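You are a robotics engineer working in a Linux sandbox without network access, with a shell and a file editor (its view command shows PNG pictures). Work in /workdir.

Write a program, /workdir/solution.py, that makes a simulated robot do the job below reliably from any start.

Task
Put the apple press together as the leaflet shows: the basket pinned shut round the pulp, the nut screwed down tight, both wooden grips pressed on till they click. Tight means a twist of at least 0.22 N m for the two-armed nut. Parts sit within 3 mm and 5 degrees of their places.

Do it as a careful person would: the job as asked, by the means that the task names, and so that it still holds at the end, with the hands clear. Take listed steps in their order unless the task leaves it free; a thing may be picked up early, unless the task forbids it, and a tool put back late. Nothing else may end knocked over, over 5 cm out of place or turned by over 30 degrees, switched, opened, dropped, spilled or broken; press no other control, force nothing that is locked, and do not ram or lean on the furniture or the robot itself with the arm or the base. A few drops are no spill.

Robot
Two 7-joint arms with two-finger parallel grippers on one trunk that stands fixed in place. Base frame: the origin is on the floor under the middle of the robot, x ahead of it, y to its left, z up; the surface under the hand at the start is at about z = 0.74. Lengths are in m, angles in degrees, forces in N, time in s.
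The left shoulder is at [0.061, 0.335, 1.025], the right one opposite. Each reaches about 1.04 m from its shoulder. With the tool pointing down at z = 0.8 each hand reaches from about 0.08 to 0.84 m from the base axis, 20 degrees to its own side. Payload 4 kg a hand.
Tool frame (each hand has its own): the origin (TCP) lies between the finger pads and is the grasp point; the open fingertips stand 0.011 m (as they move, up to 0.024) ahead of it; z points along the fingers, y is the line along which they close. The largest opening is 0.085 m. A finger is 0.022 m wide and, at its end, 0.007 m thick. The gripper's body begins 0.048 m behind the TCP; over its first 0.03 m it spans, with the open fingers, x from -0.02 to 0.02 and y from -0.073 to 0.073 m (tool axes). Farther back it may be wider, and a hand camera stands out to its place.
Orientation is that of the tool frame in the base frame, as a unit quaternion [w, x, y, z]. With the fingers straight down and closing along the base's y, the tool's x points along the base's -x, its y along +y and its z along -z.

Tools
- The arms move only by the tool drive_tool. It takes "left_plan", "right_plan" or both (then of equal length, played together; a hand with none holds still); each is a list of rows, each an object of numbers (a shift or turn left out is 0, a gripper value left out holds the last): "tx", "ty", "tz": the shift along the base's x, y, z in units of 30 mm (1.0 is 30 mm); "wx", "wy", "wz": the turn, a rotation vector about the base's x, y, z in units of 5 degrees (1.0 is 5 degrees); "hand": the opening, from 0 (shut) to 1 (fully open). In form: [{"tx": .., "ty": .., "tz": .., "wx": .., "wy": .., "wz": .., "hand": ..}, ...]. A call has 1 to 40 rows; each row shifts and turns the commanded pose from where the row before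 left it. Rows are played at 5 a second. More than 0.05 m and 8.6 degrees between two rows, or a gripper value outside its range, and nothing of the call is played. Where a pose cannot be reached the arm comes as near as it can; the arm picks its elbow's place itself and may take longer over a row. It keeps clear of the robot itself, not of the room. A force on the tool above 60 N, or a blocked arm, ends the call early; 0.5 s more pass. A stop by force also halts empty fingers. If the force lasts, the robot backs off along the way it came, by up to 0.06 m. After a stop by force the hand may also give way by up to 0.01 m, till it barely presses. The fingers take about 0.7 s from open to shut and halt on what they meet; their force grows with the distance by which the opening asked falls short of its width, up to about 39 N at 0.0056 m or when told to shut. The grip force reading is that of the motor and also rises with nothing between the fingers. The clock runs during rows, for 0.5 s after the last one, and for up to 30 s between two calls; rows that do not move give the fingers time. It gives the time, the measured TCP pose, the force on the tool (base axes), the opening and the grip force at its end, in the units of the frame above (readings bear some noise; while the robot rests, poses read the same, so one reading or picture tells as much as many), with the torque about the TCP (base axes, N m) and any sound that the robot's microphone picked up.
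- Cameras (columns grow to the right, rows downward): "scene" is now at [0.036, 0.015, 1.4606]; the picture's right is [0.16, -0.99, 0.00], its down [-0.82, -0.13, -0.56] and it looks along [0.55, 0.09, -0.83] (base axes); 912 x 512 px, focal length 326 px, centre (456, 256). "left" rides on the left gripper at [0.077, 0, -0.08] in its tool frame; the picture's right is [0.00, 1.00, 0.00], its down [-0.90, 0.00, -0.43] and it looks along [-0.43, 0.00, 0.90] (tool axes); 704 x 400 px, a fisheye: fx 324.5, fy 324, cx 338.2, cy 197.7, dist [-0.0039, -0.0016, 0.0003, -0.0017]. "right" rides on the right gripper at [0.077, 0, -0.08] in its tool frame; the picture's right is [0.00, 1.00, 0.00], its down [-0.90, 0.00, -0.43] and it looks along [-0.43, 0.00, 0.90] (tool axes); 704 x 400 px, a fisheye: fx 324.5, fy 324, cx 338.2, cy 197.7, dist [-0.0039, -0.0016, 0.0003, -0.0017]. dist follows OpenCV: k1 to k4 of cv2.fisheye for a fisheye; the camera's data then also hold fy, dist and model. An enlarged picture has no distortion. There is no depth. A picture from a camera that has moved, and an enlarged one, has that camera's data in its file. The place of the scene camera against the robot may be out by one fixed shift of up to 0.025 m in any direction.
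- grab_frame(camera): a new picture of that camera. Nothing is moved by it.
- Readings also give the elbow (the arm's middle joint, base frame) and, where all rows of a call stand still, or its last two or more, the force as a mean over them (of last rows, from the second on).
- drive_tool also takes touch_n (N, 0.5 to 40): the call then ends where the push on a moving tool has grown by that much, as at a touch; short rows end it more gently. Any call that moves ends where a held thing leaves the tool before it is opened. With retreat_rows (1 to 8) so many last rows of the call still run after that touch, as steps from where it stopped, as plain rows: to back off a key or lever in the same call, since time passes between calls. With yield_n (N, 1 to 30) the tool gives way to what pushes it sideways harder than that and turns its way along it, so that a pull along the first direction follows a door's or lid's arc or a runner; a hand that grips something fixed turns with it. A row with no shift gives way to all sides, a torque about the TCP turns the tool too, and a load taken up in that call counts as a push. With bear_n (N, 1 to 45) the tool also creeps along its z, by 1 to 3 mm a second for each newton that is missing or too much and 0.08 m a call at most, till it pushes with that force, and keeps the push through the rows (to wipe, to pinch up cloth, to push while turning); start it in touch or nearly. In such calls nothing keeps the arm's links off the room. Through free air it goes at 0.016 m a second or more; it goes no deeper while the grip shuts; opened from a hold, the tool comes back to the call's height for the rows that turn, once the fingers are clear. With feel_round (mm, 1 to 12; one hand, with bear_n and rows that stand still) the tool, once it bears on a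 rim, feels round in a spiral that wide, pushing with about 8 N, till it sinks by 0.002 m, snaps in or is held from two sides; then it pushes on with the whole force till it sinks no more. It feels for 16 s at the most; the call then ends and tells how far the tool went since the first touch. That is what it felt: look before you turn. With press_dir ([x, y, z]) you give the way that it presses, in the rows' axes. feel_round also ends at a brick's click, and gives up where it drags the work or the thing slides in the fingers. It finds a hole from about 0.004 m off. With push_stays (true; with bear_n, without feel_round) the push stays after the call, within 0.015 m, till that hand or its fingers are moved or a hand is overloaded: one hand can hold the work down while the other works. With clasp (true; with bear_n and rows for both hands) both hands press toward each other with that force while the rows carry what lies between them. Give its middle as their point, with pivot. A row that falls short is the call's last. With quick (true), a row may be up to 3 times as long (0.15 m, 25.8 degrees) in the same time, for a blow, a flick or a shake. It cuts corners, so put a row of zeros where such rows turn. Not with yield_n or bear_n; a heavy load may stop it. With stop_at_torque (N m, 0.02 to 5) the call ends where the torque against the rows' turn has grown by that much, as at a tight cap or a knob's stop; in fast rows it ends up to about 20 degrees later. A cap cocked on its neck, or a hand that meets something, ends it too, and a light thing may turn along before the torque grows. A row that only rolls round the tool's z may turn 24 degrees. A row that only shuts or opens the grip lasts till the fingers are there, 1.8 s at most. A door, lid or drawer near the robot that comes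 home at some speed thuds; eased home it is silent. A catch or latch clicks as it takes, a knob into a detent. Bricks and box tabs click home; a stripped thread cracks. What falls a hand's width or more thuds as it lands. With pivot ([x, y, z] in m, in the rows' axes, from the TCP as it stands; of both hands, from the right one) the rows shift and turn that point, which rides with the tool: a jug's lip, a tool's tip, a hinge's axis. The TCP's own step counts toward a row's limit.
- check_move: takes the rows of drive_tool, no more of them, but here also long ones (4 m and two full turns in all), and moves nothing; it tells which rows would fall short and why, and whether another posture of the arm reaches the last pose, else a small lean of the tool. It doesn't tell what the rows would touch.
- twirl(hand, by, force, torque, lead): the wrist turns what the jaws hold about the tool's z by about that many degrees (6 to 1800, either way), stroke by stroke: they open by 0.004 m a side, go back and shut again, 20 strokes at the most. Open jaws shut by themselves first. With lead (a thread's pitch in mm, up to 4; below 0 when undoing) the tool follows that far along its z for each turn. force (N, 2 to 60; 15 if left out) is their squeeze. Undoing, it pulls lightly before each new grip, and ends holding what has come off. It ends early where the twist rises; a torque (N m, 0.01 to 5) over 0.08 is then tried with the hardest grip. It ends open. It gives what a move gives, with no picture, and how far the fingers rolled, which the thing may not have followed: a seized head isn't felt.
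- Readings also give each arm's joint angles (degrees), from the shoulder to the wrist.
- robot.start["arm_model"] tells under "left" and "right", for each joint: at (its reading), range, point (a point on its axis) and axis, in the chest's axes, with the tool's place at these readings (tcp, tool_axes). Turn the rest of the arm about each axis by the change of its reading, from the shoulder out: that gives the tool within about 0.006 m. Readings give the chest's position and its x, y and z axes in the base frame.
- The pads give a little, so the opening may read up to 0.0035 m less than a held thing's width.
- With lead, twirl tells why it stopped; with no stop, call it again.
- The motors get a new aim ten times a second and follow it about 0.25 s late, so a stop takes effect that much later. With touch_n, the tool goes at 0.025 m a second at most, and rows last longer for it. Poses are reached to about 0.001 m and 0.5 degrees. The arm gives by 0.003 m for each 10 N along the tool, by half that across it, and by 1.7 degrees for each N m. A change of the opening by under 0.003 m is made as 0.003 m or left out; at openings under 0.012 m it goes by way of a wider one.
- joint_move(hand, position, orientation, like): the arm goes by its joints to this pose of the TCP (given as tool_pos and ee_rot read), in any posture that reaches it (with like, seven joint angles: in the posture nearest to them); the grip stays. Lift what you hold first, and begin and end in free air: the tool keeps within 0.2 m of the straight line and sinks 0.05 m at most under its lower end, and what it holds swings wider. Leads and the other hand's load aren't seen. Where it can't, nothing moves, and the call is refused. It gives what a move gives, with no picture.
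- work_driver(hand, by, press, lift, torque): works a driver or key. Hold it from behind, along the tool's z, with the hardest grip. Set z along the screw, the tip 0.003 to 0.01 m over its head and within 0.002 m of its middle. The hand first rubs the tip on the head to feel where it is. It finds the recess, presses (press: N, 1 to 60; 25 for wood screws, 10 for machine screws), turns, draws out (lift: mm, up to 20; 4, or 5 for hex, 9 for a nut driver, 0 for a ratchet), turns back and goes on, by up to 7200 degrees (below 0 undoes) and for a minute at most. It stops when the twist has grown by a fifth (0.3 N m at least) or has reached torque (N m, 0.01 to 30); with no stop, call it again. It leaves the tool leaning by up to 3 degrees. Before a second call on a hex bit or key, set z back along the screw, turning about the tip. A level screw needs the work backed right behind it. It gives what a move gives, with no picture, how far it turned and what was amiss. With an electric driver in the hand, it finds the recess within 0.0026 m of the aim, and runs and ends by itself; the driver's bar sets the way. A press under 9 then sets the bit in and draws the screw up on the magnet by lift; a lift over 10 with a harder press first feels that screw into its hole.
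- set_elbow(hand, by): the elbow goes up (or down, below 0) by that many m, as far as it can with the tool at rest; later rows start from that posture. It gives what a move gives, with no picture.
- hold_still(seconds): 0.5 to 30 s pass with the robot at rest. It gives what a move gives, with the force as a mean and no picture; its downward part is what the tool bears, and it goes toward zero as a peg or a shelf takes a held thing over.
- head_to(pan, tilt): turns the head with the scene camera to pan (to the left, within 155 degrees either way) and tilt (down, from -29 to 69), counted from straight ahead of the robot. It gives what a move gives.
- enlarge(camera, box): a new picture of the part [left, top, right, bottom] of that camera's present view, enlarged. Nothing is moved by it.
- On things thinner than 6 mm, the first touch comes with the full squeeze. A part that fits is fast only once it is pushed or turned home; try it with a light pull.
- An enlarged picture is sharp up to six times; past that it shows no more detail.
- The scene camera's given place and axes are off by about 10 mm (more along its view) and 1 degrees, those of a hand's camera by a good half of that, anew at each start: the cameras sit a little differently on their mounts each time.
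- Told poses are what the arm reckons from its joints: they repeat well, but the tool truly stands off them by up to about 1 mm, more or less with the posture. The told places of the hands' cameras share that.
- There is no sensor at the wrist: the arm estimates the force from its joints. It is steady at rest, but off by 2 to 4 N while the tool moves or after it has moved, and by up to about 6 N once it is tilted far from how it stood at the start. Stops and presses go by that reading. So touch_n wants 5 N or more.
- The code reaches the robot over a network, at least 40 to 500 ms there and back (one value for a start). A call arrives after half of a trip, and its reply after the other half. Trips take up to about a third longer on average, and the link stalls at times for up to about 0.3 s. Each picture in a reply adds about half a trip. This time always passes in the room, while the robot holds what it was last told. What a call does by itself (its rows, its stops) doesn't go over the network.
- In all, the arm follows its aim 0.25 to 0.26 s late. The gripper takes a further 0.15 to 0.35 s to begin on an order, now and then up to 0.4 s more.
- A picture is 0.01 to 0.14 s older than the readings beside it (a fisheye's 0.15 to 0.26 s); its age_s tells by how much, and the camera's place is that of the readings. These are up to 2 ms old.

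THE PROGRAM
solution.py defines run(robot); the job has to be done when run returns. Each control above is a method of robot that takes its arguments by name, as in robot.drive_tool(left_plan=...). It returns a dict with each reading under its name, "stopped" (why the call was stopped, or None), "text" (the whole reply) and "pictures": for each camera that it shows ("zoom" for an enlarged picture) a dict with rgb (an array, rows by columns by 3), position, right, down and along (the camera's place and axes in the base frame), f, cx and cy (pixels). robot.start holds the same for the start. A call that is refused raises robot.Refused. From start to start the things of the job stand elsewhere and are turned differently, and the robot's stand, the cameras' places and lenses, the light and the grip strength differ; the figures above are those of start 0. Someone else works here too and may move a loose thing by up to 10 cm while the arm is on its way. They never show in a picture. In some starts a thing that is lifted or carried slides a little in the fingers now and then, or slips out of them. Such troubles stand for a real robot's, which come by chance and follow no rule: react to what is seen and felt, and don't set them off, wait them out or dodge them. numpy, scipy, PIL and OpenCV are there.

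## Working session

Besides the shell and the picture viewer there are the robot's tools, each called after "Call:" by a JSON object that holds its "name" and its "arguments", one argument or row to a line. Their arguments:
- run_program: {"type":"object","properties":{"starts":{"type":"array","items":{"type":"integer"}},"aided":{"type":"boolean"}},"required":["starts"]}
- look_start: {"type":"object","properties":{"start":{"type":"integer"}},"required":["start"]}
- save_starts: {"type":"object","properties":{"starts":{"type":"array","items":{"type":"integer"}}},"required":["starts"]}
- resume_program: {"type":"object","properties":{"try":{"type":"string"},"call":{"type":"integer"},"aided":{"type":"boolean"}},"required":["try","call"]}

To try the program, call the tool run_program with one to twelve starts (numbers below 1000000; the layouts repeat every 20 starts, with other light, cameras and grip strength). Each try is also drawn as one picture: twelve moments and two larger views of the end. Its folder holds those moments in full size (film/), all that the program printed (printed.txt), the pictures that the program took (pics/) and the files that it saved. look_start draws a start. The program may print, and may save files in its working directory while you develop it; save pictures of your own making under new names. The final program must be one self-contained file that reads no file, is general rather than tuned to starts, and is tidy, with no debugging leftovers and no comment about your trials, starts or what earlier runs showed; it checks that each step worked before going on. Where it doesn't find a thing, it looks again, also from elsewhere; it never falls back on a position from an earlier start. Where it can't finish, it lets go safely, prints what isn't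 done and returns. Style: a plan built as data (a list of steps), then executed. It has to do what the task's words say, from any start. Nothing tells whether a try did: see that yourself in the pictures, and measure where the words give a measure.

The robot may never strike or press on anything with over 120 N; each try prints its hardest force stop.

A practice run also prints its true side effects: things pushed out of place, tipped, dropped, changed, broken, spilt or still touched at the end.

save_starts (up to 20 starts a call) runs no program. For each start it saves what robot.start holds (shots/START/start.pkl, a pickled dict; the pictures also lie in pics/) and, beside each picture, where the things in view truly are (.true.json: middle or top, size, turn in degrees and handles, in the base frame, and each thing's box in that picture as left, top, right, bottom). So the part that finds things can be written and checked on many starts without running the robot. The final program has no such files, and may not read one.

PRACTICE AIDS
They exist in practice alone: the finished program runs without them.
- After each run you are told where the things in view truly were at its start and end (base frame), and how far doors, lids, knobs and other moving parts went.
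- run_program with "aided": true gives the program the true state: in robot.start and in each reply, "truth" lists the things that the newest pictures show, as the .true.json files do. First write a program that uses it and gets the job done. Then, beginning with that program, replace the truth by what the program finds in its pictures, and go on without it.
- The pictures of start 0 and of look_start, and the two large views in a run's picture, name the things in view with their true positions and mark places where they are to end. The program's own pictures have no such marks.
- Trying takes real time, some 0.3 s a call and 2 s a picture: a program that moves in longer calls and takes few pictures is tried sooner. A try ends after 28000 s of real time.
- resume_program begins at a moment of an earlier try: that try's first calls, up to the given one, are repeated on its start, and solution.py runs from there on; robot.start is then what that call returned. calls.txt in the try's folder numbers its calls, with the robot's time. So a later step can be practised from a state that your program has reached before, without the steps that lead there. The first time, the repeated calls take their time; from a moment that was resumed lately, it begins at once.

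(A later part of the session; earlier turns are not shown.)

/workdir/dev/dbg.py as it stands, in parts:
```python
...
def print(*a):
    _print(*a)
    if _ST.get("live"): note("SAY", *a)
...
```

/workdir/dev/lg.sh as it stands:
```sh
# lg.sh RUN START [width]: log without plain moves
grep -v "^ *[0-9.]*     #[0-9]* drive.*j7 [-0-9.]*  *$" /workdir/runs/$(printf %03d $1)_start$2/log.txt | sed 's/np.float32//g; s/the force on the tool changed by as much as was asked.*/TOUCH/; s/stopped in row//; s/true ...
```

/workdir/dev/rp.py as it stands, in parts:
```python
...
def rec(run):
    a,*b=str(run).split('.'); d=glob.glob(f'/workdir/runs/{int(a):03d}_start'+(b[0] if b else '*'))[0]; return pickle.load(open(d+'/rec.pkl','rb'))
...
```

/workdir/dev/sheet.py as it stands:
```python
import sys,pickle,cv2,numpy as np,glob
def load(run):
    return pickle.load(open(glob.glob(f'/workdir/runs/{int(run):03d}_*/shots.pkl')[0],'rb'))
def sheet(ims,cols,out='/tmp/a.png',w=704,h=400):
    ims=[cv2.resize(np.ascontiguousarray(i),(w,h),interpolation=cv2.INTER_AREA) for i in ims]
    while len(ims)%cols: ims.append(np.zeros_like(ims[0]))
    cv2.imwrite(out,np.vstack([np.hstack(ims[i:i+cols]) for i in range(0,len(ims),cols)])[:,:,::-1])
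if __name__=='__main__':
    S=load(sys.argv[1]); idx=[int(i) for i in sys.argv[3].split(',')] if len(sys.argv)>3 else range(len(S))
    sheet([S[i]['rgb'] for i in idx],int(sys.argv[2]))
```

```bash
cd /workdir/dev; sh lg.sh 16 7 200 | grep -A150 "STEP screw_down" | grep -v "hold_" | cut -c1-190 | head -120; grep -h "reach" ../runs/016_start7/log.txt | cut -c1-420 | head
```

```text
 676.3 STEP screw_down (160,) 0
 682.8     #318 drive r [ 329.2 -479.  1100. ] yaw 160.0 lean 0.1 F [-1.2, -0.1, -0.7] w 0.0432 j7 8.3  ['stops so far: 1, the hardest at 67 N']
 684.0     #319 drive l [ 329.8  599.2 1099.5] yaw -149.8 lean 0.2 F [0.5, -1.0, -0.7] w 0.0423 j7 6.6  ['stops so far: 1, the hardest at 67 N']
 689.1     #320 drive l [ 474.9   89.  1008.7] yaw -164.9 lean 19.9 F [0.0, 0.7, -0.6] w 0.0423 j7 -86.7  ['stops so far: 1, the hardest at 67 N']
 689.1   fit #321 PAN q 0.75 [520.2 100.9 740. ] yaw 173.5 tilt 0.0 d [0.8 0.2 0. ] | E [ 2.2  0.7 -0. ] yaw 1.5 tt 0
 689.1   fit #321 NUT q 0.92 [519.4 101.7 910.8] yaw -96.3 tilt 1.5 d [-0.5  0.5  0.3] | E [ 0.4  1.7 -1.2] yaw 1.7 tt 0
 689.1   fit #321 NUT q 0.92 [519.4 101.7 910.8] yaw 83.7 tilt 1.5 d [-0.5  0.5  0.3] | E [ 0.4  1.7 -1.2] yaw -178.3 tt 0
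 693.9     #322 drive l [520.6 100.9 957.9] yaw -96.2 lean 0.3 F [0.1, -0.2, 0.8] w 0.0423 j7 -130.1  ['stops so far: 1, the hardest at 67 N']
 696.0     #323 drive l [520.2 100.6 937.8] yaw -96.2 lean 0.3 F [0.8, -1.8, 0.7] w 0.0423 j7 -132.0 {'touch_n': 6} ['stops so far: 1, the hardest at 67 N']
 704.2     #324 drive l [520.4 101.2 938.3] yaw 42.9 lean 0.1 F [-1.5, -1.3, -1.5] w 0.0428 j7 65.8 {'stop_at_torque': 0.24} ['stops so far: 1, the hardest at 67 N']
 705.4     #325 drive l [519.9 101.  938.1] yaw 50.8 lean 0.2 F [-0.2, -1.7, -1.0] w 0.0423 j7 58.6  ['stops so far: 1, the hardest at 67 N']
 706.8     #326 drive l [520.  101.2 968.2] yaw 50.7 lean 0.2 F [-0.3, -1.6, -2.5] w 0.0423 j7 60.4  ['stops so far: 1, the hardest at 67 N']
 706.8   fit #327 PAN q 0.69 [519.4 100.1 740. ] yaw 173.6 tilt 0.0 d [-0.8 -0.8  0. ] | E [ 1.4 -0.1 -0. ] yaw 1.6 tt 0
 706.8   fit #327 NUT q 0.75 [519.5 101.4 908.6] yaw -90.7 tilt 1.3 d [ 0.1  1.3 -1.2] | E [ 0.5  1.4 -2.4] yaw -178.7 tt 0
 706.8   fit #327 NUT q 0.75 [519.5 101.4 908.6] yaw 89.3 tilt 1.3 d [ 0.1  1.3 -1.2] | E [ 0.5  1.4 -2.4] yaw 1.3 tt 0
 714.4     #328 drive l [519.6 100.7 956.2] yaw -90.6 lean 0.2 F [0.1, -0.1, 0.5] w 0.0423 j7 -135.2  ['stops so far: 1, the hardest at 67 N']
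 716.7     #329 drive l [519.9  99.8 935.2] yaw -90.6 lean 0.4 F [0.9, -0.8, 0.7] w 0.0423 j7 -136.0 {'touch_n': 6} ['stops so far: 1, the hardest at 67 N']
 725.5     #330 drive l [520.  100.3 935.6] yaw 43.2 lean 0.5 F [-0.1, 0.1, -0.7] w 0.0423 j7 65.6 {'stop_at_torque': 0.24} ['stops so far: 1, the hardest at 67 N']
 726.7     #331 drive l [520.6 100.  935.3] yaw 51.1 lean 0.3 F [0.7, -0.8, -0.7] w 0.0423 j7 58.4  ['stops so far: 1, the hardest at 67 N']
 728.2     #332 drive l [519.7 100.3 965.2] yaw 50.9 lean 0.3 F [0.6, -0.7, -0.1] w 0.0423 j7 59.6  ['stops so far: 1, the hardest at 67 N']
 728.2   fit #333 PAN q 0.72 [519.5 100.2 740. ] yaw 173.5 tilt 0.0 d [0.1 0.1 0. ] | E [ 1.5  0.  -0. ] yaw 1.5 tt 0
 728.2   fit #333 NUT q 0.75 [519.7 101.8 907.3] yaw -88.8 tilt 1.6 d [ 0.3  1.5 -0.3] | E [ 0.7  1.8 -2.7] yaw 2.2 tt 0
 728.2   fit #333 NUT q 0.75 [519.7 101.8 907.3] yaw 91.2 tilt 1.6 d [ 0.3  1.5 -0.3] | E [ 0.7  1.8 -2.7] yaw -177.8 tt 0
 735.8     #334 drive l [519.6 100.1 954.8] yaw -88.7 lean 0.1 F [-0.7, -1.2, -0.4] w 0.0423 j7 -136.6  ['stops so far: 1, the hardest at 67 N']
 738.1     #335 drive l [520.  100.2 934.2] yaw -88.7 lean 0.1 F [0.9, -1.3, 1.2] w 0.0423 j7 -137.8 {'touch_n': 6} ['stops so far: 1, the hardest at 67 N']
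 751.1     #336 drive l [519.7 100.1 934.6] yaw 43.1 lean 0.2 F [-0.2, -1.5, 0.5] w 0.0423 j7 65.3 {'stop_at_torque': 0.24} ['stops so far: 1, the hardest at 67 N']
 752.4     #337 drive l [519.9 100.2 934. ] yaw 51.3 lean 0.1 F [-1.4, -2.3, 1.5] w 0.0423 j7 58.0  ['stops so far: 1, the hardest at 67 N']
 753.8     #338 drive l [519.5 100.3 964.6] yaw 51.2 lean 0.1 F [0.6, -1.0, -2.2] w 0.0423 j7 59.3  ['stops so far: 1, the hardest at 67 N']
 753.8   fit #339 PAN q 0.73 [519.4 100.3 740. ] yaw 173.5 tilt 0.0 d [-0.   0.1  0. ] | E [ 1.5  0.1 -0. ] yaw 1.5 tt 0
 753.8   fit #339 NUT q 0.79 [519.7 101.9 906.4] yaw -89.7 tilt 1.3 d [0.3 1.6 0.1] | E [ 0.7  1.9 -2.6] yaw -178.7 tt 0
 753.8   fit #339 NUT q 0.79 [519.7 101.9 906.4] yaw 90.3 tilt 1.3 d [0.3 1.6 0.1] | E [ 0.7  1.9 -2.6] yaw 1.3 tt 0
 761.3     #340 drive l [519.8 100.2 953.1] yaw -89.5 lean 0.1 F [-0.8, -1.2, 2.0] w 0.0423 j7 -136.3  ['stops so far: 1, the hardest at 67 N']
 763.3     #341 drive l [519.2 100.2 933.8] yaw -89.5 lean 0.1 F [0.2, -0.4, 0.4] w 0.0423 j7 -136.9 {'touch_n': 6} ['stops so far: 1, the hardest at 67 N']
 772.6       TRUTH two-armed nut [519. 100. 928.] tilt 0 yaw -89.0 foot 0.908
 772.6     #342 drive l [519.  100.3 933.9] yaw 42.8 lean 0.1 F [-0.3, -0.8, -1.1] w 0.0428 j7 65.8 {'stop_at_torque': 0.24} ['stops so far: 1, the hardest at 67 N']
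 773.8     #343 drive l [519.7 100.4 933.8] yaw 50.6 lean 0.1 F [-1.2, -2.5, 0.0] w 0.0423 j7 58.4  ['stops so far: 1, the hardest at 67 N']
 775.3     #344 drive l [519.4 100.6 963.8] yaw 50.6 lean 0.3 F [1.4, -1.7, -0.3] w 0.0423 j7 60.1  ['stops so far: 1, the hardest at 67 N']
 775.3   fit #345 PAN q 0.73 [519.3 100.5 740. ] yaw 173.6 tilt 0.0 d [-0.1  0.2  0. ] | E [ 1.3  0.3 -0. ] yaw 1.6 tt 0
 775.3   fit #345 NUT q 0.79 [519.5 102.  905.5] yaw -87.2 tilt 1.5 d [0.2 1.5 0.1] | E [ 0.5  2.  -2.5] yaw 1.8 tt 0
 775.3   fit #345 NUT q 0.79 [519.5 102.  905.5] yaw 92.8 tilt 1.5 d [0.2 1.5 0.1] | E [ 0.5  2.  -2.5] yaw -178.2 tt 0
 782.9     #346 drive l [519.1 100.5 952.7] yaw -87.2 lean 0.4 F [2.0, -0.9, 1.2] w 0.0423 j7 -138.4  ['stops so far: 1, the hardest at 67 N']
 784.9     #347 drive l [519.9 100.3 932.5] yaw -87.2 lean 0.2 F [1.0, -2.0, 2.0] w 0.0423 j7 -138.7 {'touch_n': 6} ['stops so far: 1, the hardest at 67 N']
 793.6     #348 drive l [519.9 100.4 932.7] yaw 45.2 lean 0.3 F [-1.1, -2.0, -2.9] w 0.0423 j7 63.4 {'stop_at_torque': 0.24} ['stops so far: 1, the hardest at 67 N']
 794.8     #349 drive l [519.8 100.4 932.3] yaw 53.0 lean 0.4 F [0.2, 0.2, -2.3] w 0.0423 j7 56.3  ['stops so far: 1, the hardest at 67 N']
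 796.2     #350 drive l [519.7 100.1 962.3] yaw 52.9 lean 0.3 F [0.2, -0.1, -1.0] w 0.0423 j7 57.7  ['stops so far: 1, the hardest at 67 N']
 796.2   fit #351 PAN q 0.71 [519.3 100.1 740. ] yaw 173.5 tilt 0.0 d [-0.  -0.4  0. ] | E [ 1.3 -0.1 -0. ] yaw 1.5 tt 0
 796.2   fit #351 NUT q 0.80 [519.6 101.7 904.2] yaw -87.0 tilt 1.6 d [ 0.3  1.6 -0.2] | E [ 0.6  1.7 -2.8] yaw -178.0 tt 0
 796.2   fit #351 NUT q 0.80 [519.6 101.7 904.2] yaw 93.0 tilt 1.6 d [ 0.3  1.6 -0.2] | E [ 0.6  1.7 -2.8] yaw 2.0 tt 0
 803.9     #352 drive l [519.5 100.4 951.8] yaw -87.0 lean 0.3 F [1.1, -0.9, 0.1] w 0.0423 j7 -138.0  ['stops so far: 1, the hardest at 67 N']
 806.1     #353 drive l [519.6 100.8 931.6] yaw -87.0 lean 0.2 F [0.7, -0.5, 0.7] w 0.0423 j7 -138.3 {'touch_n': 6} ['stops so far: 1, the hardest at 67 N']
 815.2     #354 drive l [519.8 100.5 931.5] yaw 44.6 lean 0.3 F [1.7, -1.7, -0.9] w 0.0423 j7 63.8 {'stop_at_torque': 0.24} ['stops so far: 1, the hardest at 67 N']
 816.4     #355 drive l [519.3 100.3 931.3] yaw 52.7 lean 0.3 F [1.1, -0.6, 0.4] w 0.0423 j7 56.4  ['stops so far: 1, the hardest at 67 N']
 817.9     #356 drive l [519.2 100.3 961.6] yaw 52.7 lean 0.3 F [-0.4, -2.2, -1.3] w 0.0423 j7 58.2  ['stops so far: 1, the hardest at 67 N']
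 817.9   fit #357 PAN q 0.72 [519.1 100.3 740. ] yaw 173.5 tilt 0.0 d [-0.2  0.1  0. ] | E [ 1.2  0.1 -0. ] yaw 1.5 tt 0
 817.9   fit #357 NUT q 0.78 [519.3 101.8 903.7] yaw -87.7 tilt 1.5 d [0.2 1.5 0.4] | E [ 0.3  1.8 -2.3] yaw 1.3 tt 0
 817.9   fit #357 NUT q 0.78 [519.3 101.8 903.7] yaw 92.3 tilt 1.5 d [0.2 1.5 0.4] | E [ 0.3  1.8 -2.3] yaw -178.7 tt 0
 825.4     #358 drive l [519.4 100.3 950.7] yaw -87.9 lean 0.2 F [0.7, -1.1, 2.0] w 0.0423 j7 -137.3  ['stops so far: 1, the hardest at 67 N']
 827.5     #359 drive l [519.2 100.4 930.5] yaw -87.9 lean 0.2 F [-2.2, 0.2, 2.2] w 0.0423 j7 -137.9 {'touch_n': 6} ['stops so far: 1, the hardest at 67 N']
 836.1     #360 drive l [519.2 100.5 931.2] yaw 44.0 lean 0.2 F [-0.7, -0.7, -0.6] w 0.0428 j7 64.3 {'stop_at_torque': 0.24} ['stops so far: 1, the hardest at 67 N']
 837.3     #361 drive l [518.8 100.6 930.7] yaw 52.3 lean 0.1 F [0.4, -1.2, -1.3] w 0.0423 j7 56.9  ['stops so far: 1, the hardest at 67 N']
 838.8     #362 drive l [518.9 100.3 960.7] yaw 52.2 lean 0.1 F [-1.0, -1.4, -1.6] w 0.0423 j7 58.7  ['stops so far: 1, the hardest at 67 N']
 838.8   fit #363 PAN q 0.73 [519.3 100.2 740. ] yaw 173.5 tilt 0.0 d [ 0.1 -0.   0. ] | E [ 1.3  0.1 -0. ] yaw 1.5 tt 0
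 838.8   fit #363 NUT q 0.78 [519.5 101.8 902.7] yaw -86.0 tilt 1.6 d [ 0.2  1.5 -0. ] | E [ 0.5  1.8 -2.3] yaw -178.0 tt 0
 838.8   fit #363 NUT q 0.78 [519.5 101.8 902.7] yaw 94.0 tilt 1.6 d [ 0.2  1.5 -0. ] | E [ 0.5  1.8 -2.3] yaw 2.0 tt 0
 846.5     #364 drive l [519.   99.8 950. ] yaw -86.1 lean 0.1 F [-1.1, -1.6, 1.7] w 0.0423 j7 -138.9  ['stops so far: 1, the hardest at 67 N']
 848.8     #365 drive l [519.  100.7 930.1] yaw -86.1 lean 0.2 F [-0.7, -2.2, 2.1] w 0.0423 j7 -139.4 {'touch_n': 6} ['stops so far: 1, the hardest at 67 N']
 857.8       TRUTH two-armed nut [519. 100. 924.] tilt 0 yaw -86.0 foot 0.904
 857.8     #366 drive l [519.2 100.9 930.3] yaw 45.9 lean 0.0 F [0.6, -0.7, -0.6] w 0.0428 j7 62.9 {'stop_at_torque': 0.24} ['stops so far: 1, the hardest at 67 N']
 859.0     #367 drive l [519.3 100.8 930.3] yaw 53.9 lean 0.1 F [1.0, -0.7, 0.1] w 0.0423 j7 55.7  ['stops so far: 1, the hardest at 67 N']
 860.5     #368 drive l [519.2 100.5 960.2] yaw 53.7 lean 0.0 F [0.8, -0.7, -3.6] w 0.0423 j7 57.1  ['stops so far: 1, the hardest at 67 N']
 860.5   fit #369 PAN q 0.72 [519.6 100.4 740. ] yaw 173.5 tilt 0.0 d [0.4 0.2 0. ] | E [ 1.7  0.2 -0. ] yaw 1.5 tt 0
 860.5   fit #369 NUT q 0.77 [519.6 101.9 901.9] yaw -84.1 tilt 1.6 d [-0.   1.5  0.2] | E [ 0.6  1.9 -2.1] yaw 1.9 tt 0
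 860.5   fit #369 NUT q 0.77 [519.6 101.9 901.9] yaw 95.9 tilt 1.6 d [-0.   1.5  0.2] | E [ 0.6  1.9 -2.1] yaw -178.1 tt 0
 868.4     #370 drive l [519.  101.1 949.2] yaw -84.1 lean 0.3 F [-0.4, -1.1, 1.5] w 0.0423 j7 -140.7  ['stops so far: 1, the hardest at 67 N']
 870.6     #371 drive l [519.6 100.1 929.1] yaw -84.1 lean 0.5 F [0.3, -1.0, 1.7] w 0.0423 j7 -141.1 {'touch_n': 6} ['stops so far: 1, the hardest at 67 N']
 879.7     #372 drive l [519.5 100.1 929.4] yaw 48.1 lean 0.4 F [-1.0, -0.5, -0.4] w 0.0428 j7 60.8 {'stop_at_torque': 0.24} ['stops so far: 1, the hardest at 67 N']
 880.9     #373 drive l [520.  100.3 929.2] yaw 55.9 lean 0.3 F [2.3, -0.7, -1.5] w 0.0423 j7 53.7  ['stops so far: 1, the hardest at 67 N']
 882.4     #374 drive l [519.5 100.  959.5] yaw 55.9 lean 0.4 F [1.3, -1.3, -0.4] w 0.0423 j7 55.4  ['stops so far: 1, the hardest at 67 N']
 882.4   fit #375 PAN q 0.72 [519.3 100.1 740. ] yaw 173.5 tilt 0.0 d [-0.4 -0.3  0. ] | E [ 1.3 -0.1 -0. ] yaw 1.5 tt 0
 882.4   fit #375 NUT q 0.75 [519.5 101.6 901. ] yaw -83.1 tilt 1.4 d [0.2 1.5 0.1] | E [ 0.5  1.6 -2. ] yaw -178.1 tt 0
 882.4   fit #375 NUT q 0.75 [519.5 101.6 901. ] yaw 96.9 tilt 1.4 d [0.2 1.5 0.1] | E [ 0.5  1.6 -2. ] yaw 1.9 tt 0
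 890.0     #376 drive l [519.3  99.8 948. ] yaw -83.4 lean 0.2 F [0.2, -1.3, 0.5] w 0.0423 j7 -141.4  ['stops so far: 1, the hardest at 67 N']
 892.0     #377 drive l [519.6 100.6 928.4] yaw -82.8 lean 0.2 F [-0.3, 0.0, 0.3] w 0.0423 j7 -142.3 {'touch_n': 6} ['stops so far: 1, the hardest at 67 N']
 902.7     #378 drive l [519.9 101.2 928.4] yaw 48.9 lean 0.2 F [-1.9, -0.6, 0.0] w 0.0428 j7 60.5 {'stop_at_torque': 0.24} ['stops so far: 1, the hardest at 67 N']
 903.9     #379 drive l [519.4 101.1 928.9] yaw 56.8 lean 0.1 F [-0.5, -1.3, -2.9] w 0.0423 j7 53.0  ['stops so far: 1, the hardest at 67 N']
 905.4     #380 drive l [519.5 100.4 958.5] yaw 56.8 lean 0.1 F [0.0, 0.6, -2.2] w 0.0423 j7 54.4  ['stops so far: 1, the hardest at 67 N']
 905.4   fit #381 PAN q 0.70 [519.5 100.2 740. ] yaw 173.5 tilt 0.0 d [0.2 0.1 0. ] | E [ 1.5  0.  -0. ] yaw 1.5 tt 0
 905.4   fit #381 NUT q 0.75 [519.4 101.7 900.4] yaw -83.3 tilt 1.5 d [-0.1  1.5  0.4] | E [ 0.4  1.7 -1.6] yaw 1.7 tt 0
 905.4   fit #381 NUT q 0.75 [519.4 101.7 900.4] yaw 96.7 tilt 1.5 d [-0.1  1.5  0.4] | E [ 0.4  1.7 -1.6] yaw -178.3 tt 0
 913.1     #382 drive l [519.4 100.9 948.1] yaw -83.4 lean 0.3 F [-0.7, -2.1, -1.0] w 0.0423 j7 -140.9  ['stops so far: 1, the hardest at 67 N']
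 915.5     #383 drive l [519.9 100.1 927.3] yaw -83.4 lean 0.2 F [-0.2, -2.9, 0.1] w 0.0423 j7 -141.7 {'touch_n': 6} ['stops so far: 1, the hardest at 67 N']
 926.5     #384 drive l [519.8  99.8 927.4] yaw 48.7 lean 0.3 F [-0.1, -2.2, -1.3] w 0.0423 j7 60.2 {'stop_at_torque': 0.24} ['stops so far: 1, the hardest at 67 N']
 927.8     #385 drive l [519.9 100.4 926.7] yaw 56.8 lean 0.1 F [-0.5, 0.5, -1.2] w 0.0423 j7 53.0  ['stops so far: 1, the hardest at 67 N']
 929.2     #386 drive l [519.4 100.  958. ] yaw 56.7 lean 0.1 F [1.0, -0.7, -2.4] w 0.0423 j7 54.4  ['stops so far: 1, the hardest at 67 N']
 929.2   fit #387 PAN q 0.72 [519.3 100.3 740. ] yaw 173.6 tilt 0.0 d [-0.2  0.1  0. ] | E [ 1.3  0.2 -0. ] yaw 1.6 tt 0
 929.2   fit #387 NUT q 0.71 [519.6 101.8 898.7] yaw -83.0 tilt 1.1 d [ 0.2  1.5 -0.7] | E [ 0.6  1.8 -2.3] yaw -178.0 tt 0
 929.2   fit #387 NUT q 0.71 [519.6 101.8 898.7] yaw 97.0 tilt 1.1 d [ 0.2  1.5 -0.7] | E [ 0.6  1.8 -2.3] yaw 2.0 tt 0
 937.0     #388 drive l [519.6  99.6 947. ] yaw -83.1 lean 0.2 F [-1.2, -1.8, 0.8] w 0.0423 j7 -141.2  ['stops so far: 1, the hardest at 67 N']
 939.1     #389 drive l [519.1 100.6 927.4] yaw -82.6 lean 0.4 F [0.8, -0.4, 2.2] w 0.0423 j7 -142.4 {'touch_n': 6} ['stops so far: 1, the hardest at 67 N']
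 948.9       TRUTH two-armed nut [519. 100. 920.] tilt 0 yaw -83.0 foot 0.9
 948.9     #390 drive l [519.1 100.8 927.7] yaw 49.0 lean 0.1 F [0.1, -0.8, 0.1] w 0.0423 j7 60.0 {'stop_at_torque': 0.24} ['stops so far: 1, the hardest at 67 N']
 950.1     #391 drive l [519.2 101.1 927.8] yaw 57.0 lean 0.0 F [-0.4, -1.0, -0.3] w 0.0423 j7 52.8  ['stops so far: 1, the hardest at 67 N']
 951.6     #392 drive l [519.5 100.5 957. ] yaw 57.0 lean 0.2 F [0.6, 0.4, -1.5] w 0.0423 j7 54.1  ['stops so far: 1, the hardest at 67 N']
 951.6   fit #393 PAN q 0.72 [519.7 100.4 740. ] yaw 173.6 tilt 0.0 d [0.4 0.1 0. ] | E [ 1.8  0.3 -0. ] yaw 1.6 tt 0
 951.6   fit #393 NUT q 0.74 [520.1 101.8 897.5] yaw -81.0 tilt 1.2 d [ 0.3  1.4 -1.5] | E [ 1.1  1.8 -2.5] yaw 2.0 tt 0
 951.6   fit #393 NUT q 0.74 [520.1 101.8 897.5] yaw 99.0 tilt 1.2 d [ 0.3  1.4 -1.5] | E [ 1.1  1.8 -2.5] yaw -178.0 tt 0
 959.3     #394 drive l [519.3 100.7 947.3] yaw -80.9 lean 0.1 F [1.0, -0.8, 1.3] w 0.0423 j7 -143.2  ['stops so far: 1, the hardest at 67 N']
 961.5     #395 drive l [519.5 100.5 927.9] yaw -80.9 lean 0.1 F [0.5, -1.0, 0.7] w 0.0423 j7 -143.7 {'touch_n': 6} ['stops so far: 1, the hardest at 67 N']
 965.7     #396 drive l [519.4 100.9 927.7] yaw -167.0 lean 0.5 F [-0.9, -2.4, 1.3] w 0.0356 j7 -69.2 {'stop_at_torque': 0.24} ['stops so far: 1, the hardest at 67 N', ' 16 (left hand): the 
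 966.3     #397 drive l [519.4 101.5 926.9] yaw -164.6 lean 0.1 F [-1.2, -1.1, 0.7] w 0.0423 j7 -71.2  ['stops so far: 1, the hardest at 67 N', ' 2 (left hand): the held thing left the tool;
 967.6   > twist 0.0 cpu 0.0
 968.7     #399 drive l [519.4 101.5 927.2] yaw -166.0 lean 0.2 F [-1.0, -0.7, 0.7] w 0.0423 j7 -70.0  ['stops so far: 1, the hardest at 67 N']
 969.8   > twist 0.01 cpu 0.0
 970.9     #401 drive l [519.4 101.5 927.2] yaw -167.5 lean 0.2 F [-0.4, -2.0, 0.3] w 0.0423 j7 -68.6  ['stops so far: 1, the hardest at 67 N']
 972.0   > twist 0.04 cpu 0.0
 973.0     #403 drive l [519.4 101.4 927.4] yaw -168.9 lean 0.3 F [0.1, -0.9, 0.0] w 0.0423 j7 -67.4  ['stops so far: 1, the hardest at 67 N']
 974.2   > twist 0.09 cpu 0.0
 975.2     #405 drive l [519.5 101.5 927.4] yaw -170.4 lean 0.3 F [0.8, -1.0, -0.2] w 0.0423 j7 -66.0  ['stops so far: 1, the hardest at 67 N']
 976.3   > twist 0.02 cpu 0.0
 977.4     #407 drive l [519.4 101.5 926.4] yaw -171.9 lean 0.3 F [0.9, -2.3, 0.5] w 0.0423 j7 -64.7  ['stops so far: 1, the hardest at 67 N']
  22.5     #5 drive r [ 515.4   96.5 1099.3] yaw 124.6 lean 0.0 F [-1.5, -2.5, 0.8] w 0.0853 j7 -101.9  ['right hand out of reach, approached as far as the arm can: row 20 (row 20: joint 6 at its end (1 is at the shoulder); short by 0.025 m and 1.0 degrees']
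  39.2     #13 drive r [ 544.2   95.2 1071.9] yaw -36.8 lean 0.4 F [-0.5, -1.2, -1.8] w 0.0853 j7 99.4  ['right hand out of reach, approached as far as the arm can: row 4 (row 4: joint 4, 6 at its end (1 is at the shoulder); short by 0.029 m and 0.0 degree']
  51.0     #19 drive r [ 543.3   94.3 1075.2] yaw -36.8 lean 0.4 F [-1.2, -2.0, -1.0] w 0.0853 j7 100.3  ['right hand out of reach, approached as far as the arm can: row 1 (row 1: joint 4, 6 at its end (1 is at the shoulder); short by 0.008 m and 0.0 degree']
  52.1     #21 drive r [ 542.8   93.6 1079.4] yaw -36.8 lean 0.7 F [-1.5, -2.4, 0.0] w 0.0853 j7 100.7  ['right hand out of reach, approached as far as the arm can: row 1 (row 1: joint 4, 6 at its end (1 is at the shoulder); short by 0.021 m and 0.0 degree']
  56.0     #22 drive l [ 581.4  186.7 1104. ] yaw 164.5 lean 13.2 F [-3.5, 22.3, 3.8] w 0.0832 j7 1.7  ['left hand out of reach, approached as far as the arm can: row 16 (row 16: the arm would meet the other arm; short by 0.025 m and 2.0 degrees)']
  84.6     #33 drive r [ 541.4   93.3 1079.3] yaw -30.2 lean 0.6 F [-1.4, -0.9, -1.2] w 0.0853 j7 106.8  ['right hand out of reach, approached as far as the arm can: row 4 (row 4: joint 4, 6 at its end (1 is at the shoulder); short by 0.02 m and 1.0 degrees']
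 115.8     #45 drive r [ 542.    88.9 1079.3] yaw -37.2 lean 0.3 F [-1.8, 0.1, -1.0] w 0.0853 j7 98.4  ['right hand out of reach, approached as far as the arm can: row 4 (row 4: joint 6 at its end (1 is at the shoulder); short by 0.021 m and 0.0 degrees)']
 147.6     #57 drive r [ 543.    90.8 1072.8] yaw -32.3 lean 0.3 F [-0.7, -1.8, 0.6] w 0.0853 j7 103.4  ['right hand out of reach, approached as far as the arm can: row 4 (row 4: joint 4, 6 at its end (1 is at the shoulder); short by 0.027 m and 0.0 degree']
 179.6     #69 drive r [ 543.8   91.8 1071.9] yaw -26.0 lean 0.2 F [-1.7, -1.0, -0.5] w 0.0853 j7 111.3  ['right hand out of reach, approached as far as the arm can: row 4 (row 4: joint 4, 6 at its end (1 is at the shoulder); short by 0.027 m and 0.0 degree']
 189.7     #73 drive r [ 543.7   91.6 1071.6] yaw -26.0 lean 0.2 F [-3.3, -1.3, 0.0] w 0.0853 j7 111.4  ['right hand out of reach, approached as far as the arm can: row 2 (row 2: joint 4, 6 at its end (1 is at the shoulder); short by 0.001 m and 8.0 degree']
```

```bash
cd /workdir/dev; sed 's/.stops so far: 1, the hardest at 67 N.,\? \?//' ../runs/016_start7/log.txt | awk '$1>964 && $1<1030' | grep -v "hold_" | cut -c1-150 | head -60; echo; awk '$1>1040' ../runs/016_start12/log.txt | grep -E "stop_at|NUT|PAN|TRUTH" | awk '!s[$1 $2 $4]++' | cut -c1-160 | head -50; tail -30 ../runs/016_start7/printed.txt; ls ../runs/016_start7/
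```

```text
 965.7     #396 drive l [519.4 100.9 927.7] yaw -167.0 lean 0.5 F [-0.9, -2.4, 1.3] w 0.0356 j7 -69.2 {'stop_at_torque': 0.24} ['stopped in row 16 (le
 966.3     #397 drive l [519.4 101.5 926.9] yaw -164.6 lean 0.1 F [-1.2, -1.1, 0.7] w 0.0423 j7 -71.2  ['stopped in row 2 (left hand): the held thing 
 967.6   > twist 0.0 cpu 0.0
 968.7     #399 drive l [519.4 101.5 927.2] yaw -166.0 lean 0.2 F [-1.0, -0.7, 0.7] w 0.0423 j7 -70.0  []
 969.8   > twist 0.01 cpu 0.0
 970.9     #401 drive l [519.4 101.5 927.2] yaw -167.5 lean 0.2 F [-0.4, -2.0, 0.3] w 0.0423 j7 -68.6  []
 972.0   > twist 0.04 cpu 0.0
 973.0     #403 drive l [519.4 101.4 927.4] yaw -168.9 lean 0.3 F [0.1, -0.9, 0.0] w 0.0423 j7 -67.4  []
 974.2   > twist 0.09 cpu 0.0
 975.2     #405 drive l [519.5 101.5 927.4] yaw -170.4 lean 0.3 F [0.8, -1.0, -0.2] w 0.0423 j7 -66.0  []
 976.3   > twist 0.02 cpu 0.0
 977.4     #407 drive l [519.4 101.5 926.4] yaw -171.9 lean 0.3 F [0.9, -2.3, 0.5] w 0.0423 j7 -64.7  []
 978.5   > twist 0.11 cpu 0.0
 979.5     #409 drive l [519.6 101.3 926.6] yaw -173.3 lean 0.3 F [1.7, -2.5, 0.3] w 0.0423 j7 -63.4  []
 980.7   > twist 0.17 cpu 0.0
 982.2     #411 drive l [519.8 101.4 926.7] yaw -173.9 lean 0.3 F [3.0, -3.2, 0.1] w 0.0413 j7 -62.9  []
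 983.4   > twist 0.33 cpu 0.0
 984.9     #413 drive l [519.8 101.8 927.3] yaw -175.4 lean 0.2 F [3.0, -3.5, 0.6] w 0.0372 j7 -61.5  []
 986.0   > twist 0.21 cpu 0.0
 987.1     #415 drive l [519.3 101.7 927.2] yaw -178.2 lean 0.1 F [1.0, -0.8, 0.1] w 0.0423 j7 -59.1  []
 988.2   > twist 0.14 cpu 0.0
 989.2     #417 drive l [519.4 101.6 927.3] yaw -179.5 lean 0.1 F [1.2, -0.2, -0.5] w 0.0423 j7 -57.8  []
 990.4   > twist 0.12 cpu 0.0
 992.1       TRUTH brass-headed pin [502.  22. 838.] tilt 0 yaw 136.0 foot 0.811
 992.1       TRUTH brass-headed pin [535. 177. 838.] tilt 0 yaw 174.0 foot 0.811
 992.1     #419 drive l [520.  102.  927.5] yaw -179.7 lean 0.3 F [1.2, 0.2, -0.2] w 0.0369 j7 -57.7  []
 993.2   > twist 0.22 cpu 0.0
 994.3     #421 drive l [519.3 101.9 926.5] yaw 177.5 lean 0.2 F [1.6, -0.6, 1.1] w 0.042 j7 -55.0  []
 995.4   > twist 0.25 cpu 0.0
 996.4     #423 drive l [519.6 101.6 927. ] yaw 176.1 lean 0.3 F [0.4, -1.5, 0.1] w 0.042 j7 -53.6  []
 997.5   > twist 0.28 cpu 0.0
 998.6     #425 drive l [519.7 101.6 926.9] yaw 175.1 lean 0.2 F [0.5, -0.4, -1.0] w 0.0428 j7 -53.3  []
 999.7   > twist 0.49 cpu 0.0
1001.2     #427 drive l [519.6 101.8 926.8] yaw 173.5 lean 0.2 F [-1.2, -0.7, -1.4] w 0.046 j7 -51.9  []
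1002.4       TRUTH basket half with black eyes [545.  91. 813.] tilt 0 yaw -108.0 foot 0.77
1002.4       TRUTH basket half with red eyes [491. 108. 813.] tilt 0 yaw 72.0 foot 0.77
1002.4       TRUTH brass-headed pin [494.  24. 838.] tilt 0 yaw 130.0 foot 0.811
1002.4       TRUTH brass-headed pin [542. 175. 838.] tilt 0 yaw 169.0 foot 0.811
1002.4   > twist 0.86 cpu 0.0
1003.1     #429 drive l [519.2 102.  926.6] yaw 178.3 lean 0.2 F [0.2, 0.1, 0.0] w 0.042 j7 -56.0  ['stopped in row 2 (left hand): the held thing left
1004.6     #430 drive l [519.4 102.1 956.5] yaw 178.2 lean 0.1 F [0.5, -0.5, -1.5] w 0.042 j7 -54.1  []
1006.8     #431 drive l [ 474.4  101.7 1008.6] yaw 178.4 lean 19.9 F [0.8, 1.3, -0.3] w 0.042 j7 -67.6  []
1006.8   fit #432 PAN q 0.71 [519.6 100.9 740. ] yaw 173.5 tilt 0.0 d [-0.2  0.4  0. ] | true-err [ 2.2  0.1 -0. ] yaw 12.5 truetilt 0
1006.8   fit #432 NUT q 0.91 [518.9 101.9 898.9] yaw 38.9 tilt 1.2 d [-0.7  1.  -0.1] | true-err [ 0.9  0.9 -1.1] yaw -178.1 truetilt 0
1006.8   fit #432 NUT q 0.91 [518.9 101.9 898.9] yaw -141.1 tilt 1.2 d [-0.7  1.  -0.1] | true-err [ 0.9  0.9 -1.1] yaw 1.9 truetilt 0
1006.8 STEP set_on ('first grip',) 0
1006.8   > plan first grip ('right', 'pitch 25', 'wrist 68', 'strain 0.09') cpu 0.4
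1013.0     #433 drive l [ 329.8  599.1 1099.8] yaw -150.2 lean 0.2 F [0.9, -2.3, 0.2] w 0.042 j7 -19.5  []
1013.8     #434 drive r [ 329.5 -478.8 1100. ] yaw 160.1 lean 0.1 F [-1.7, -1.0, 0.8] w 0.0432 j7 8.3  []
1019.7     #435 drive r [ 474.6 -318.4  840.5] yaw -105.7 lean 24.9 F [-1.2, -0.1, 0.7] w 0.0428 j7 61.3  []
1019.7   fit #436 GRIP q 0.99 [ 485.9 -282.6  739.6] yaw -1.2 tilt 0.0 d [ 0.3  0.3 -0.3] | true-err [ 0.9  0.4 -0.4] yaw 77.8 truetilt 0
1019.7   > accept first grip True q 0.99 score 0.97 share 1.00 tilt 0 cpu 0.0
1021.5     #437 drive r [ 478.1 -309.8  822.9] yaw -106.4 lean 24.9 F [-0.1, -1.3, 0.6] w 0.0432 j7 59.6  []
1024.7     #438 drive r [ 483.3 -290.4  778.2] yaw -106.2 lean 24.9 F [-0.8, -1.7, -0.1] w 0.0428 j7 56.6 {'touch_n': 6} []
1026.7     #439 drive r [ 484.2 -290.4  777.4] yaw -106.2 lean 25.2 F [-0.2, -1.6, -0.6] w 0.0232 j7 56.9  []
1026.7   fit #440 GRIP q 0.85 [ 486.3 -283.   738.3] yaw -1.0 tilt 0.1 d [ 0.4 -0.4 -1.3] | true-err [ 0.3  0.  -1.7] yaw 78.0 truetilt 0
1026.7   > see_load True [-1.86 -7.41 39.16] cpu 0.3
1028.9     #441 drive r [ 484.2 -290.2  793. ] yaw -106.2 lean 25.2 F [-0.6, -0.9, -1.3] w 0.0232 j7 57.1  []

1043.0     #452 drive r [393.4  84.1 929.3] yaw -125.2 lean 0.1 F [2.2, 0.4, 1.5] w 0.0419 j7 38.2 {'stop_at_torque': 0.24} ['stopped in row 19 (right hand): th
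1103.8   fit #497 PAN q 0.69 [393.5  84.7 740. ] yaw 173.1 tilt 0.0 d [0.2 0.3 0. ] | true-err [ 0.5  1.  -0. ] yaw -0.9 truetilt 0
1103.8   fit #497 NUT q 0.84 [393.6  83.8 901.9] yaw -104.7 tilt 1.0 d [ 0.1 -0.8  0.7] | true-err [ 0.6 -0.2 -2.1] yaw -0.7 truetilt 0
1115.5     #500 drive r [393.4  85.4 928.7] yaw 121.6 lean 0.1 F [0.1, -1.0, 1.9] w 0.0419 j7 -66.4 {'stop_at_torque': 0.24} 
1119.0   fit #503 PAN q 0.72 [393.4  84.7 740. ] yaw 173.4 tilt 0.0 d [-0.1  0.   0. ] | true-err [ 0.4  1.1 -0. ] yaw -0.6 truetilt 0
1119.0   fit #503 NUT q 0.83 [392.6  84.7 901.9] yaw 165.6 tilt 0.7 d [-0.8 -0.   1. ] | true-err [-0.4  0.7 -2.1] yaw 0.6 truetilt 0
1138.4     #506 drive r [392.7  85.3 929.7] yaw 121.6 lean 0.5 F [-0.2, -1.6, 0.6] w 0.0425 j7 -66.4 {'stop_at_torque': 0.24} 
1141.6   fit #509 PAN q 0.71 [393.4  84.7 740. ] yaw 173.4 tilt 0.0 d [-0.  0.  0.] | true-err [ 0.3  1.1 -0. ] yaw -0.6 truetilt 0
1141.6   fit #509 NUT q 0.89 [392.5  84.7 900.9] yaw -14.0 tilt 1.4 d [-0.9 -0.   0. ] | true-err [-0.5  0.7 -2.1] yaw -0.0 truetilt 0
1161.6     #512 drive r [393.7  84.7 928.1] yaw 122.0 lean 0.2 F [2.2, -0.8, -0.1] w 0.0419 j7 -66.2 {'stop_at_torque': 0.24} 
1164.9   fit #515 PAN q 0.71 [393.3  84.7 740. ] yaw 173.4 tilt 0.0 d [-0.  -0.1  0. ] | true-err [ 0.3  1.  -0. ] yaw -0.6 truetilt 0
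1164.9   fit #515 NUT q 0.87 [392.5  85.1 899.8] yaw 167.3 tilt 0.6 d [-0.8  0.4 -0.1] | true-err [-0.5  1.1 -2.2] yaw -0.7 truetilt 0
1184.3     #518 drive r [393.3  84.3 926.7] yaw 121.6 lean 0.3 F [0.8, -1.6, 2.1] w 0.0419 j7 -66.1 {'stop_at_torque': 0.24} 
1187.5   fit #521 PAN q 0.70 [393.5  84.6 740. ] yaw 173.4 tilt 0.0 d [ 0.1 -0.1  0. ] | true-err [ 0.5  1.  -0. ] yaw -0.6 truetilt 0
1187.5   fit #521 NUT q 0.89 [392.6  85.  898.8] yaw -12.0 tilt 0.5 d [-0.8  0.4 -0.2] | true-err [-0.4  1.  -2.2] yaw 0.0 truetilt 0
1206.4       TRUTH two-armed nut [393.  84. 920.] tilt 0 yaw -145.0 foot 0.9
1206.4     #524 drive r [393.5  84.4 926.9] yaw 169.8 lean 0.5 F [1.8, -1.2, -0.3] w 0.0419 j7 -20.6 {'stop_at_torque': 0.24} ['stopped in row 32 (right hand): 
1251.3       TRUTH brass-headed pin [375.   7. 838.] tilt 0 yaw 168.0 foot 0.811
1262.7       TRUTH basket half with red eyes [365.  92. 813.] tilt 0 yaw 76.0 foot 0.77
1266.0       TRUTH iron press pan [379.  89. 830.] tilt 0 yaw -108.0 foot 0.74
1266.0       TRUTH basket half with black eyes [419.  76. 813.] tilt 0 yaw -109.0 foot 0.77
1266.0       TRUTH brass-headed pin [366.  10. 838.] tilt 0 yaw 162.0 foot 0.811
1270.7   fit #569 PAN q 0.71 [392.8  85.5 740. ] yaw 173.5 tilt 0.0 d [-0.6  0.9  0. ] | true-err [ 1.4  0.5 -0. ] yaw 11.5 truetilt 0
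1270.7   fit #569 NUT q 0.87 [391.9  85.9 897.9] yaw 7.0 tilt 0.4 d [-0.9  0.4 -1.1] | true-err [-0.1  0.9 -2.1] yaw -180.0 truetilt 0
1279.4       TRUTH basket half with red eyes [365.  97. 813.] tilt 0 yaw 67.0 foot 0.77
1279.4       TRUTH brass-headed pin [360.  13. 838.] tilt 0 yaw 157.0 foot 0.811
1279.4     #572 drive r [392.1  84.9 927.1] yaw 137.3 lean 0.3 F [-0.6, -1.0, 1.4] w 0.0425 j7 -51.2 {'stop_at_torque': 0.24} ['stopped in row 10 (right hand): 
1297.8       TRUTH brass-headed pin [426. 157. 838.] tilt 0 yaw 154.0 foot 0.811
1301.1       TRUTH basket half with black eyes [416.  72. 813.] tilt 0 yaw -120.0 foot 0.77
1301.1       TRUTH brass-headed pin [352.  18. 838.] tilt 0 yaw 150.0 foot 0.811
1311.5       TRUTH iron press pan [380.  93. 830.] tilt 0 yaw -124.0 foot 0.74
1311.5       TRUTH basket half with red eyes [368. 101. 813.] tilt 0 yaw 56.0 foot 0.77
1311.5       TRUTH brass-headed pin [346.  20. 838.] tilt 0 yaw 146.0 foot 0.811
1318.8       TRUTH basket half with black eyes [414.  68. 812.] tilt 0 yaw -129.0 foot 0.77
1318.8       TRUTH brass-headed pin [342.  24. 838.] tilt 0 yaw 142.0 foot 0.811
1330.8       TRUTH basket half with red eyes [371. 106. 813.] tilt 0 yaw 45.0 foot 0.77
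1330.8       TRUTH brass-headed pin [335.  30. 838.] tilt 0 yaw 136.0 foot 0.811
1339.7       TRUTH basket half with black eyes [410.  65. 813.] tilt 0 yaw -138.0 foot 0.77
1339.7       TRUTH brass-headed pin [332.  33. 838.] tilt 0 yaw 132.0 foot 0.811
1344.4   fit #617 PAN q 0.65 [390.9  86.2 740. ] yaw 172.9 tilt 0.0 d [-1.9  0.7  0. ] | true-err [ 0.2  0.9 -0. ] yaw 40.9 truetilt 0
1344.4   fit #617 NUT q 0.85 [390.3  86.7 898.2] yaw 155.8 tilt 0.5 d [-0.6  0.5 -0.8] | true-err [-0.7  1.7 -1.8] yaw -0.2 truetilt 0
1358.2     #620 drive r [389.8  85.6 927.5] yaw -72.0 lean 0.3 F [0.9, -1.1, 1.1] w 0.0419 j7 86.9 {'stop_at_torque': 0.24} ['stopped in row 9 (right hand): the
1371.4       TRUTH iron press pan [383.  96. 830.] tilt 0 yaw -145.0 foot 0.74
1371.4       TRUTH basket half with red eyes [375. 108. 813.] tilt 0 yaw 35.0 foot 0.77
1371.4       TRUTH brass-headed pin [326.  40. 838.] tilt 0 yaw 126.0 foot 0.811
1380.1       TRUTH basket half with black eyes [406.  62. 813.] tilt 0 yaw -148.0 foot 0.77
1380.1       TRUTH brass-headed pin [323.  45. 838.] tilt 0 yaw 122.0 foot 0.811
1390.3       TRUTH basket half with red eyes [378. 111. 813.] tilt 0 yaw 26.0 foot 0.77
1390.3       TRUTH brass-headed pin [320.  51. 838.] tilt 0 yaw 117.0 foot 0.811
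1397.6       TRUTH basket half with black eyes [402.  60. 813.] tilt 0 yaw -157.0 foot 0.77
Setback: the pictures of the right camera don't agree on the pan.
Setback: the pictures of the right camera don't agree on the pan.
Setback: the pictures of the right camera don't agree on the pan.
Setback: the pictures of the right camera don't agree on the pan.
Setback: the pictures of the right camera don't agree on the pan.
Setback: the left arm was stopped on its way.
Setback: the fingers missed the first spacer.
The press is put together.
calls.txt
film
film.png
log.txt
pics
printed.txt
rec.pkl
solution.py
```

```bash
cd /workdir/dev; awk '$1>1200 && $1<1700' ../runs/016_start12/log.txt | grep -E "twist|stop_at" | awk '{ if ($2==">") printf "%s ", $4; else printf "\nSTROKE %s: ", $0 }' | cut -c1-420; echo; grep -l "stop_at_torque\|twirl" ../runs/*/log.txt; grep -h "stopped in row.*torque" ../runs/016_start12/calls.txt | head -3
```

```text
STROKE 1206.4     #524 drive r [393.5  84.4 926.9] yaw 169.8 lean 0.5 F [1.8, -1.2, -0.3] w 0.0419 j7 -20.6 {'stop_at_torque': 0.24} ['stopped in row 32 (right hand): the torque grew by the amount asked; the commanded pose is now the measured one']: -0.13 -0.03 -0.05 -0.06 0.02 0.09 0.14 0.05 0.16 -0.06 0.14 0.27 0.53 -0.14 0.04 -0.04 -0.04 -0.12 -0.07 0.01 -0.19 
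STROKE 1279.4     #572 drive r [392.1  84.9 927.1] yaw 137.3 lean 0.3 F [-0.6, -1.0, 1.4] w 0.0425 j7 -51.2 {'stop_at_torque': 0.24} ['stopped in row 10 (right hand): the torque grew by the amount asked; the commanded pose is now the measured one']: -0.03 -0.11 -0.14 -0.11 -0.05 0.12 -0.18 0.02 0.02 -0.09 0.51 -0.13 -0.05 -0.2 -0.2 -0.2 0.58 -0.17 -0.17 -0.15 0.04 
STROKE 1358.2     #620 drive r [389.8  85.6 927.5] yaw -72.0 lean 0.3 F [0.9, -1.1, 1.1] w 0.0419 j7 86.9 {'stop_at_torque': 0.24} ['stopped in row 9 (right hand): the torque grew by the amount asked; the commanded pose is now the measured one']: -0.25 -0.22 -0.2 -0.11 -0.33 -0.23 -0.18 -0.11 -0.22 -0.11 0.31 -0.27 -0.21 -0.13 -0.11 0.0 0.01 0.02 -0.08 -0.19 -0.1 
STROKE 1431.9     #668 drive r [390.3  86.1 927.3] yaw -103.0 lean 0.4 F [-1.4, -1.5, 1.2] w 0.0383 j7 59.2 {'stop_at_torque': 0.24} ['stopped in row 10 (right hand): the torque grew by the amount asked; the commanded pose is now the measured one']: -0.08 -0.03 -0.02 -0.05 -0.09 0.6 -0.12 -0.12 -0.11 -0.08 -0.02 -0.02 -0.07 -0.05 -0.05 -0.13 -0.14 -0.12 -0.13 -0.22 -0.16 
STROKE 1505.5     #716 drive r [388.9  89.1 926.5] yaw -131.9 lean 0.1 F [-0.7, -1.5, 2.3] w 0.038 j7 32.7 {'stop_at_torque': 0.24} ['stopped in row 10 (right hand): the torque grew by the amount asked; the commanded pose is now the measured one']: 0.07 -0.05 -0.12 -0.08 -0.02 -0.04 -0.25 -0.1 -0.11 -0.04 -0.12 -0.11 -0.14 -0.12 -0.13 -0.06 -0.04 0.14 -0.25 -0.1 -0.16 
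STROKE 1579.7     #764 drive r [389.1  91.  926.8] yaw -162.4 lean 0.5 F [0.9, -1.5, 2.2] w 0.04 j7 4.3 {'stop_at_torque': 0.24} ['stopped in row 10 (right hand): the torque grew by the amount asked; the commanded pose is now the measured one']: -0.17 -0.19 -0.24 -0.21 -0.24 -0.04 0.01 -0.11 0.46 -0.02 0.08 0.2 0.31 0.44 

../runs/011_start1/log.txt
../runs/013_start10/log.txt
../runs/013_start11/log.txt
../runs/013_start12/log.txt
../runs/013_start13/log.txt
../runs/013_start2/log.txt
../runs/013_start3/log.txt
../runs/013_start4/log.txt
../runs/013_start5/log.txt
../runs/013_start7/log.txt
../runs/013_start8/log.txt
../runs/013_start9/log.txt
../runs/015_start2/log.txt
../runs/016_start12/log.txt
../runs/016_start7/log.txt
```

```bash
cd /workdir/dev; cat > t14.py <<'E'
from rp import *
for run in sys.argv[1:]:
    st,R=rec(run); print(run)
    for i,(name,k,r) in enumerate(R):
        if 'stop_at_torque' in k and r['stopped']:
            s='left' if 'left_plan' in k else 'right'
            print(i+1,k['stop_at_torque'],k[s+'_plan'][0],r[s+'_moment'],r[s+'_grip_width'],[l for l in r['text'].split('\n') if 'torque' in l])
E
python t14.py 16.12 16.7 | cut -c1-330
```

```text
16.12
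260 0.24 {'wz': -1.1757019541291645} [0.05, 0.35, -0.06] 0.0419 ['stopped in row 10 (right hand): the torque grew by the amount asked; the commanded pose is now the measured one']
338 0.24 {'wz': -1.184576840590734} [0.15, 0.2, -0.09] 0.0419 ['stopped in row 25 (right hand): the torque grew by the amount asked; the commanded pose is now the measured one']
404 0.24 {'wz': -1.1843268248822105} [0.07, 0.33, -0.12] 0.0419 ['stopped in row 6 (right hand): the torque grew by the amount asked; the commanded pose is now the measured one']
452 0.24 {'wz': -1.1816152853207034} [-0.05, 0.35, 0.01] 0.0419 ['stopped in row 19 (right hand): the torque grew by the amount asked; the commanded pose is now the measured one']
524 0.24 {'wz': -1.1916666545890844} [0.16, 0.23, -0.23] 0.0419 ['stopped in row 32 (right hand): the torque grew by the amount asked; the commanded pose is now the measured one']
572 0.24 {'wz': -1.187301696905302} [0.01, 0.08, -0.24] 0.0425 ['stopped in row 10 (right hand): the torque grew by the amount asked; the commanded pose is now the measured one']
620 0.24 {'wz': -1.18844741035368} [0.04, 0.29, 0.54] 0.0419 ['stopped in row 9 (right hand): the torque grew by the amount asked; the commanded pose is now the measured one']
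668 0.24 {'wz': -1.1926574767747435} [0.21, -0.06, -0.06] 0.0383 ['stopped in row 10 (right hand): the torque grew by the amount asked; the commanded pose is now the measured one']
716 0.24 {'wz': -1.1898546222474775} [0.1, -0.03, 0.66] 0.038 ['stopped in row 10 (right hand): the torque grew by the amount asked; the commanded pose is now the measured one']
764 0.24 {'wz': -1.1932241652498585} [0.06, 0.01, 0.78] 0.04 ['stopped in row 10 (right hand): the torque grew by the amount asked; the commanded pose is now the measured one']
16.7
396 0.24 {'wz': -1.169230769230769} [0.16, -0.14, 0.51] 0.0356 ['stopped in row 16 (left hand): the torque grew by the amount asked; the commanded pose is now the measured one']
```

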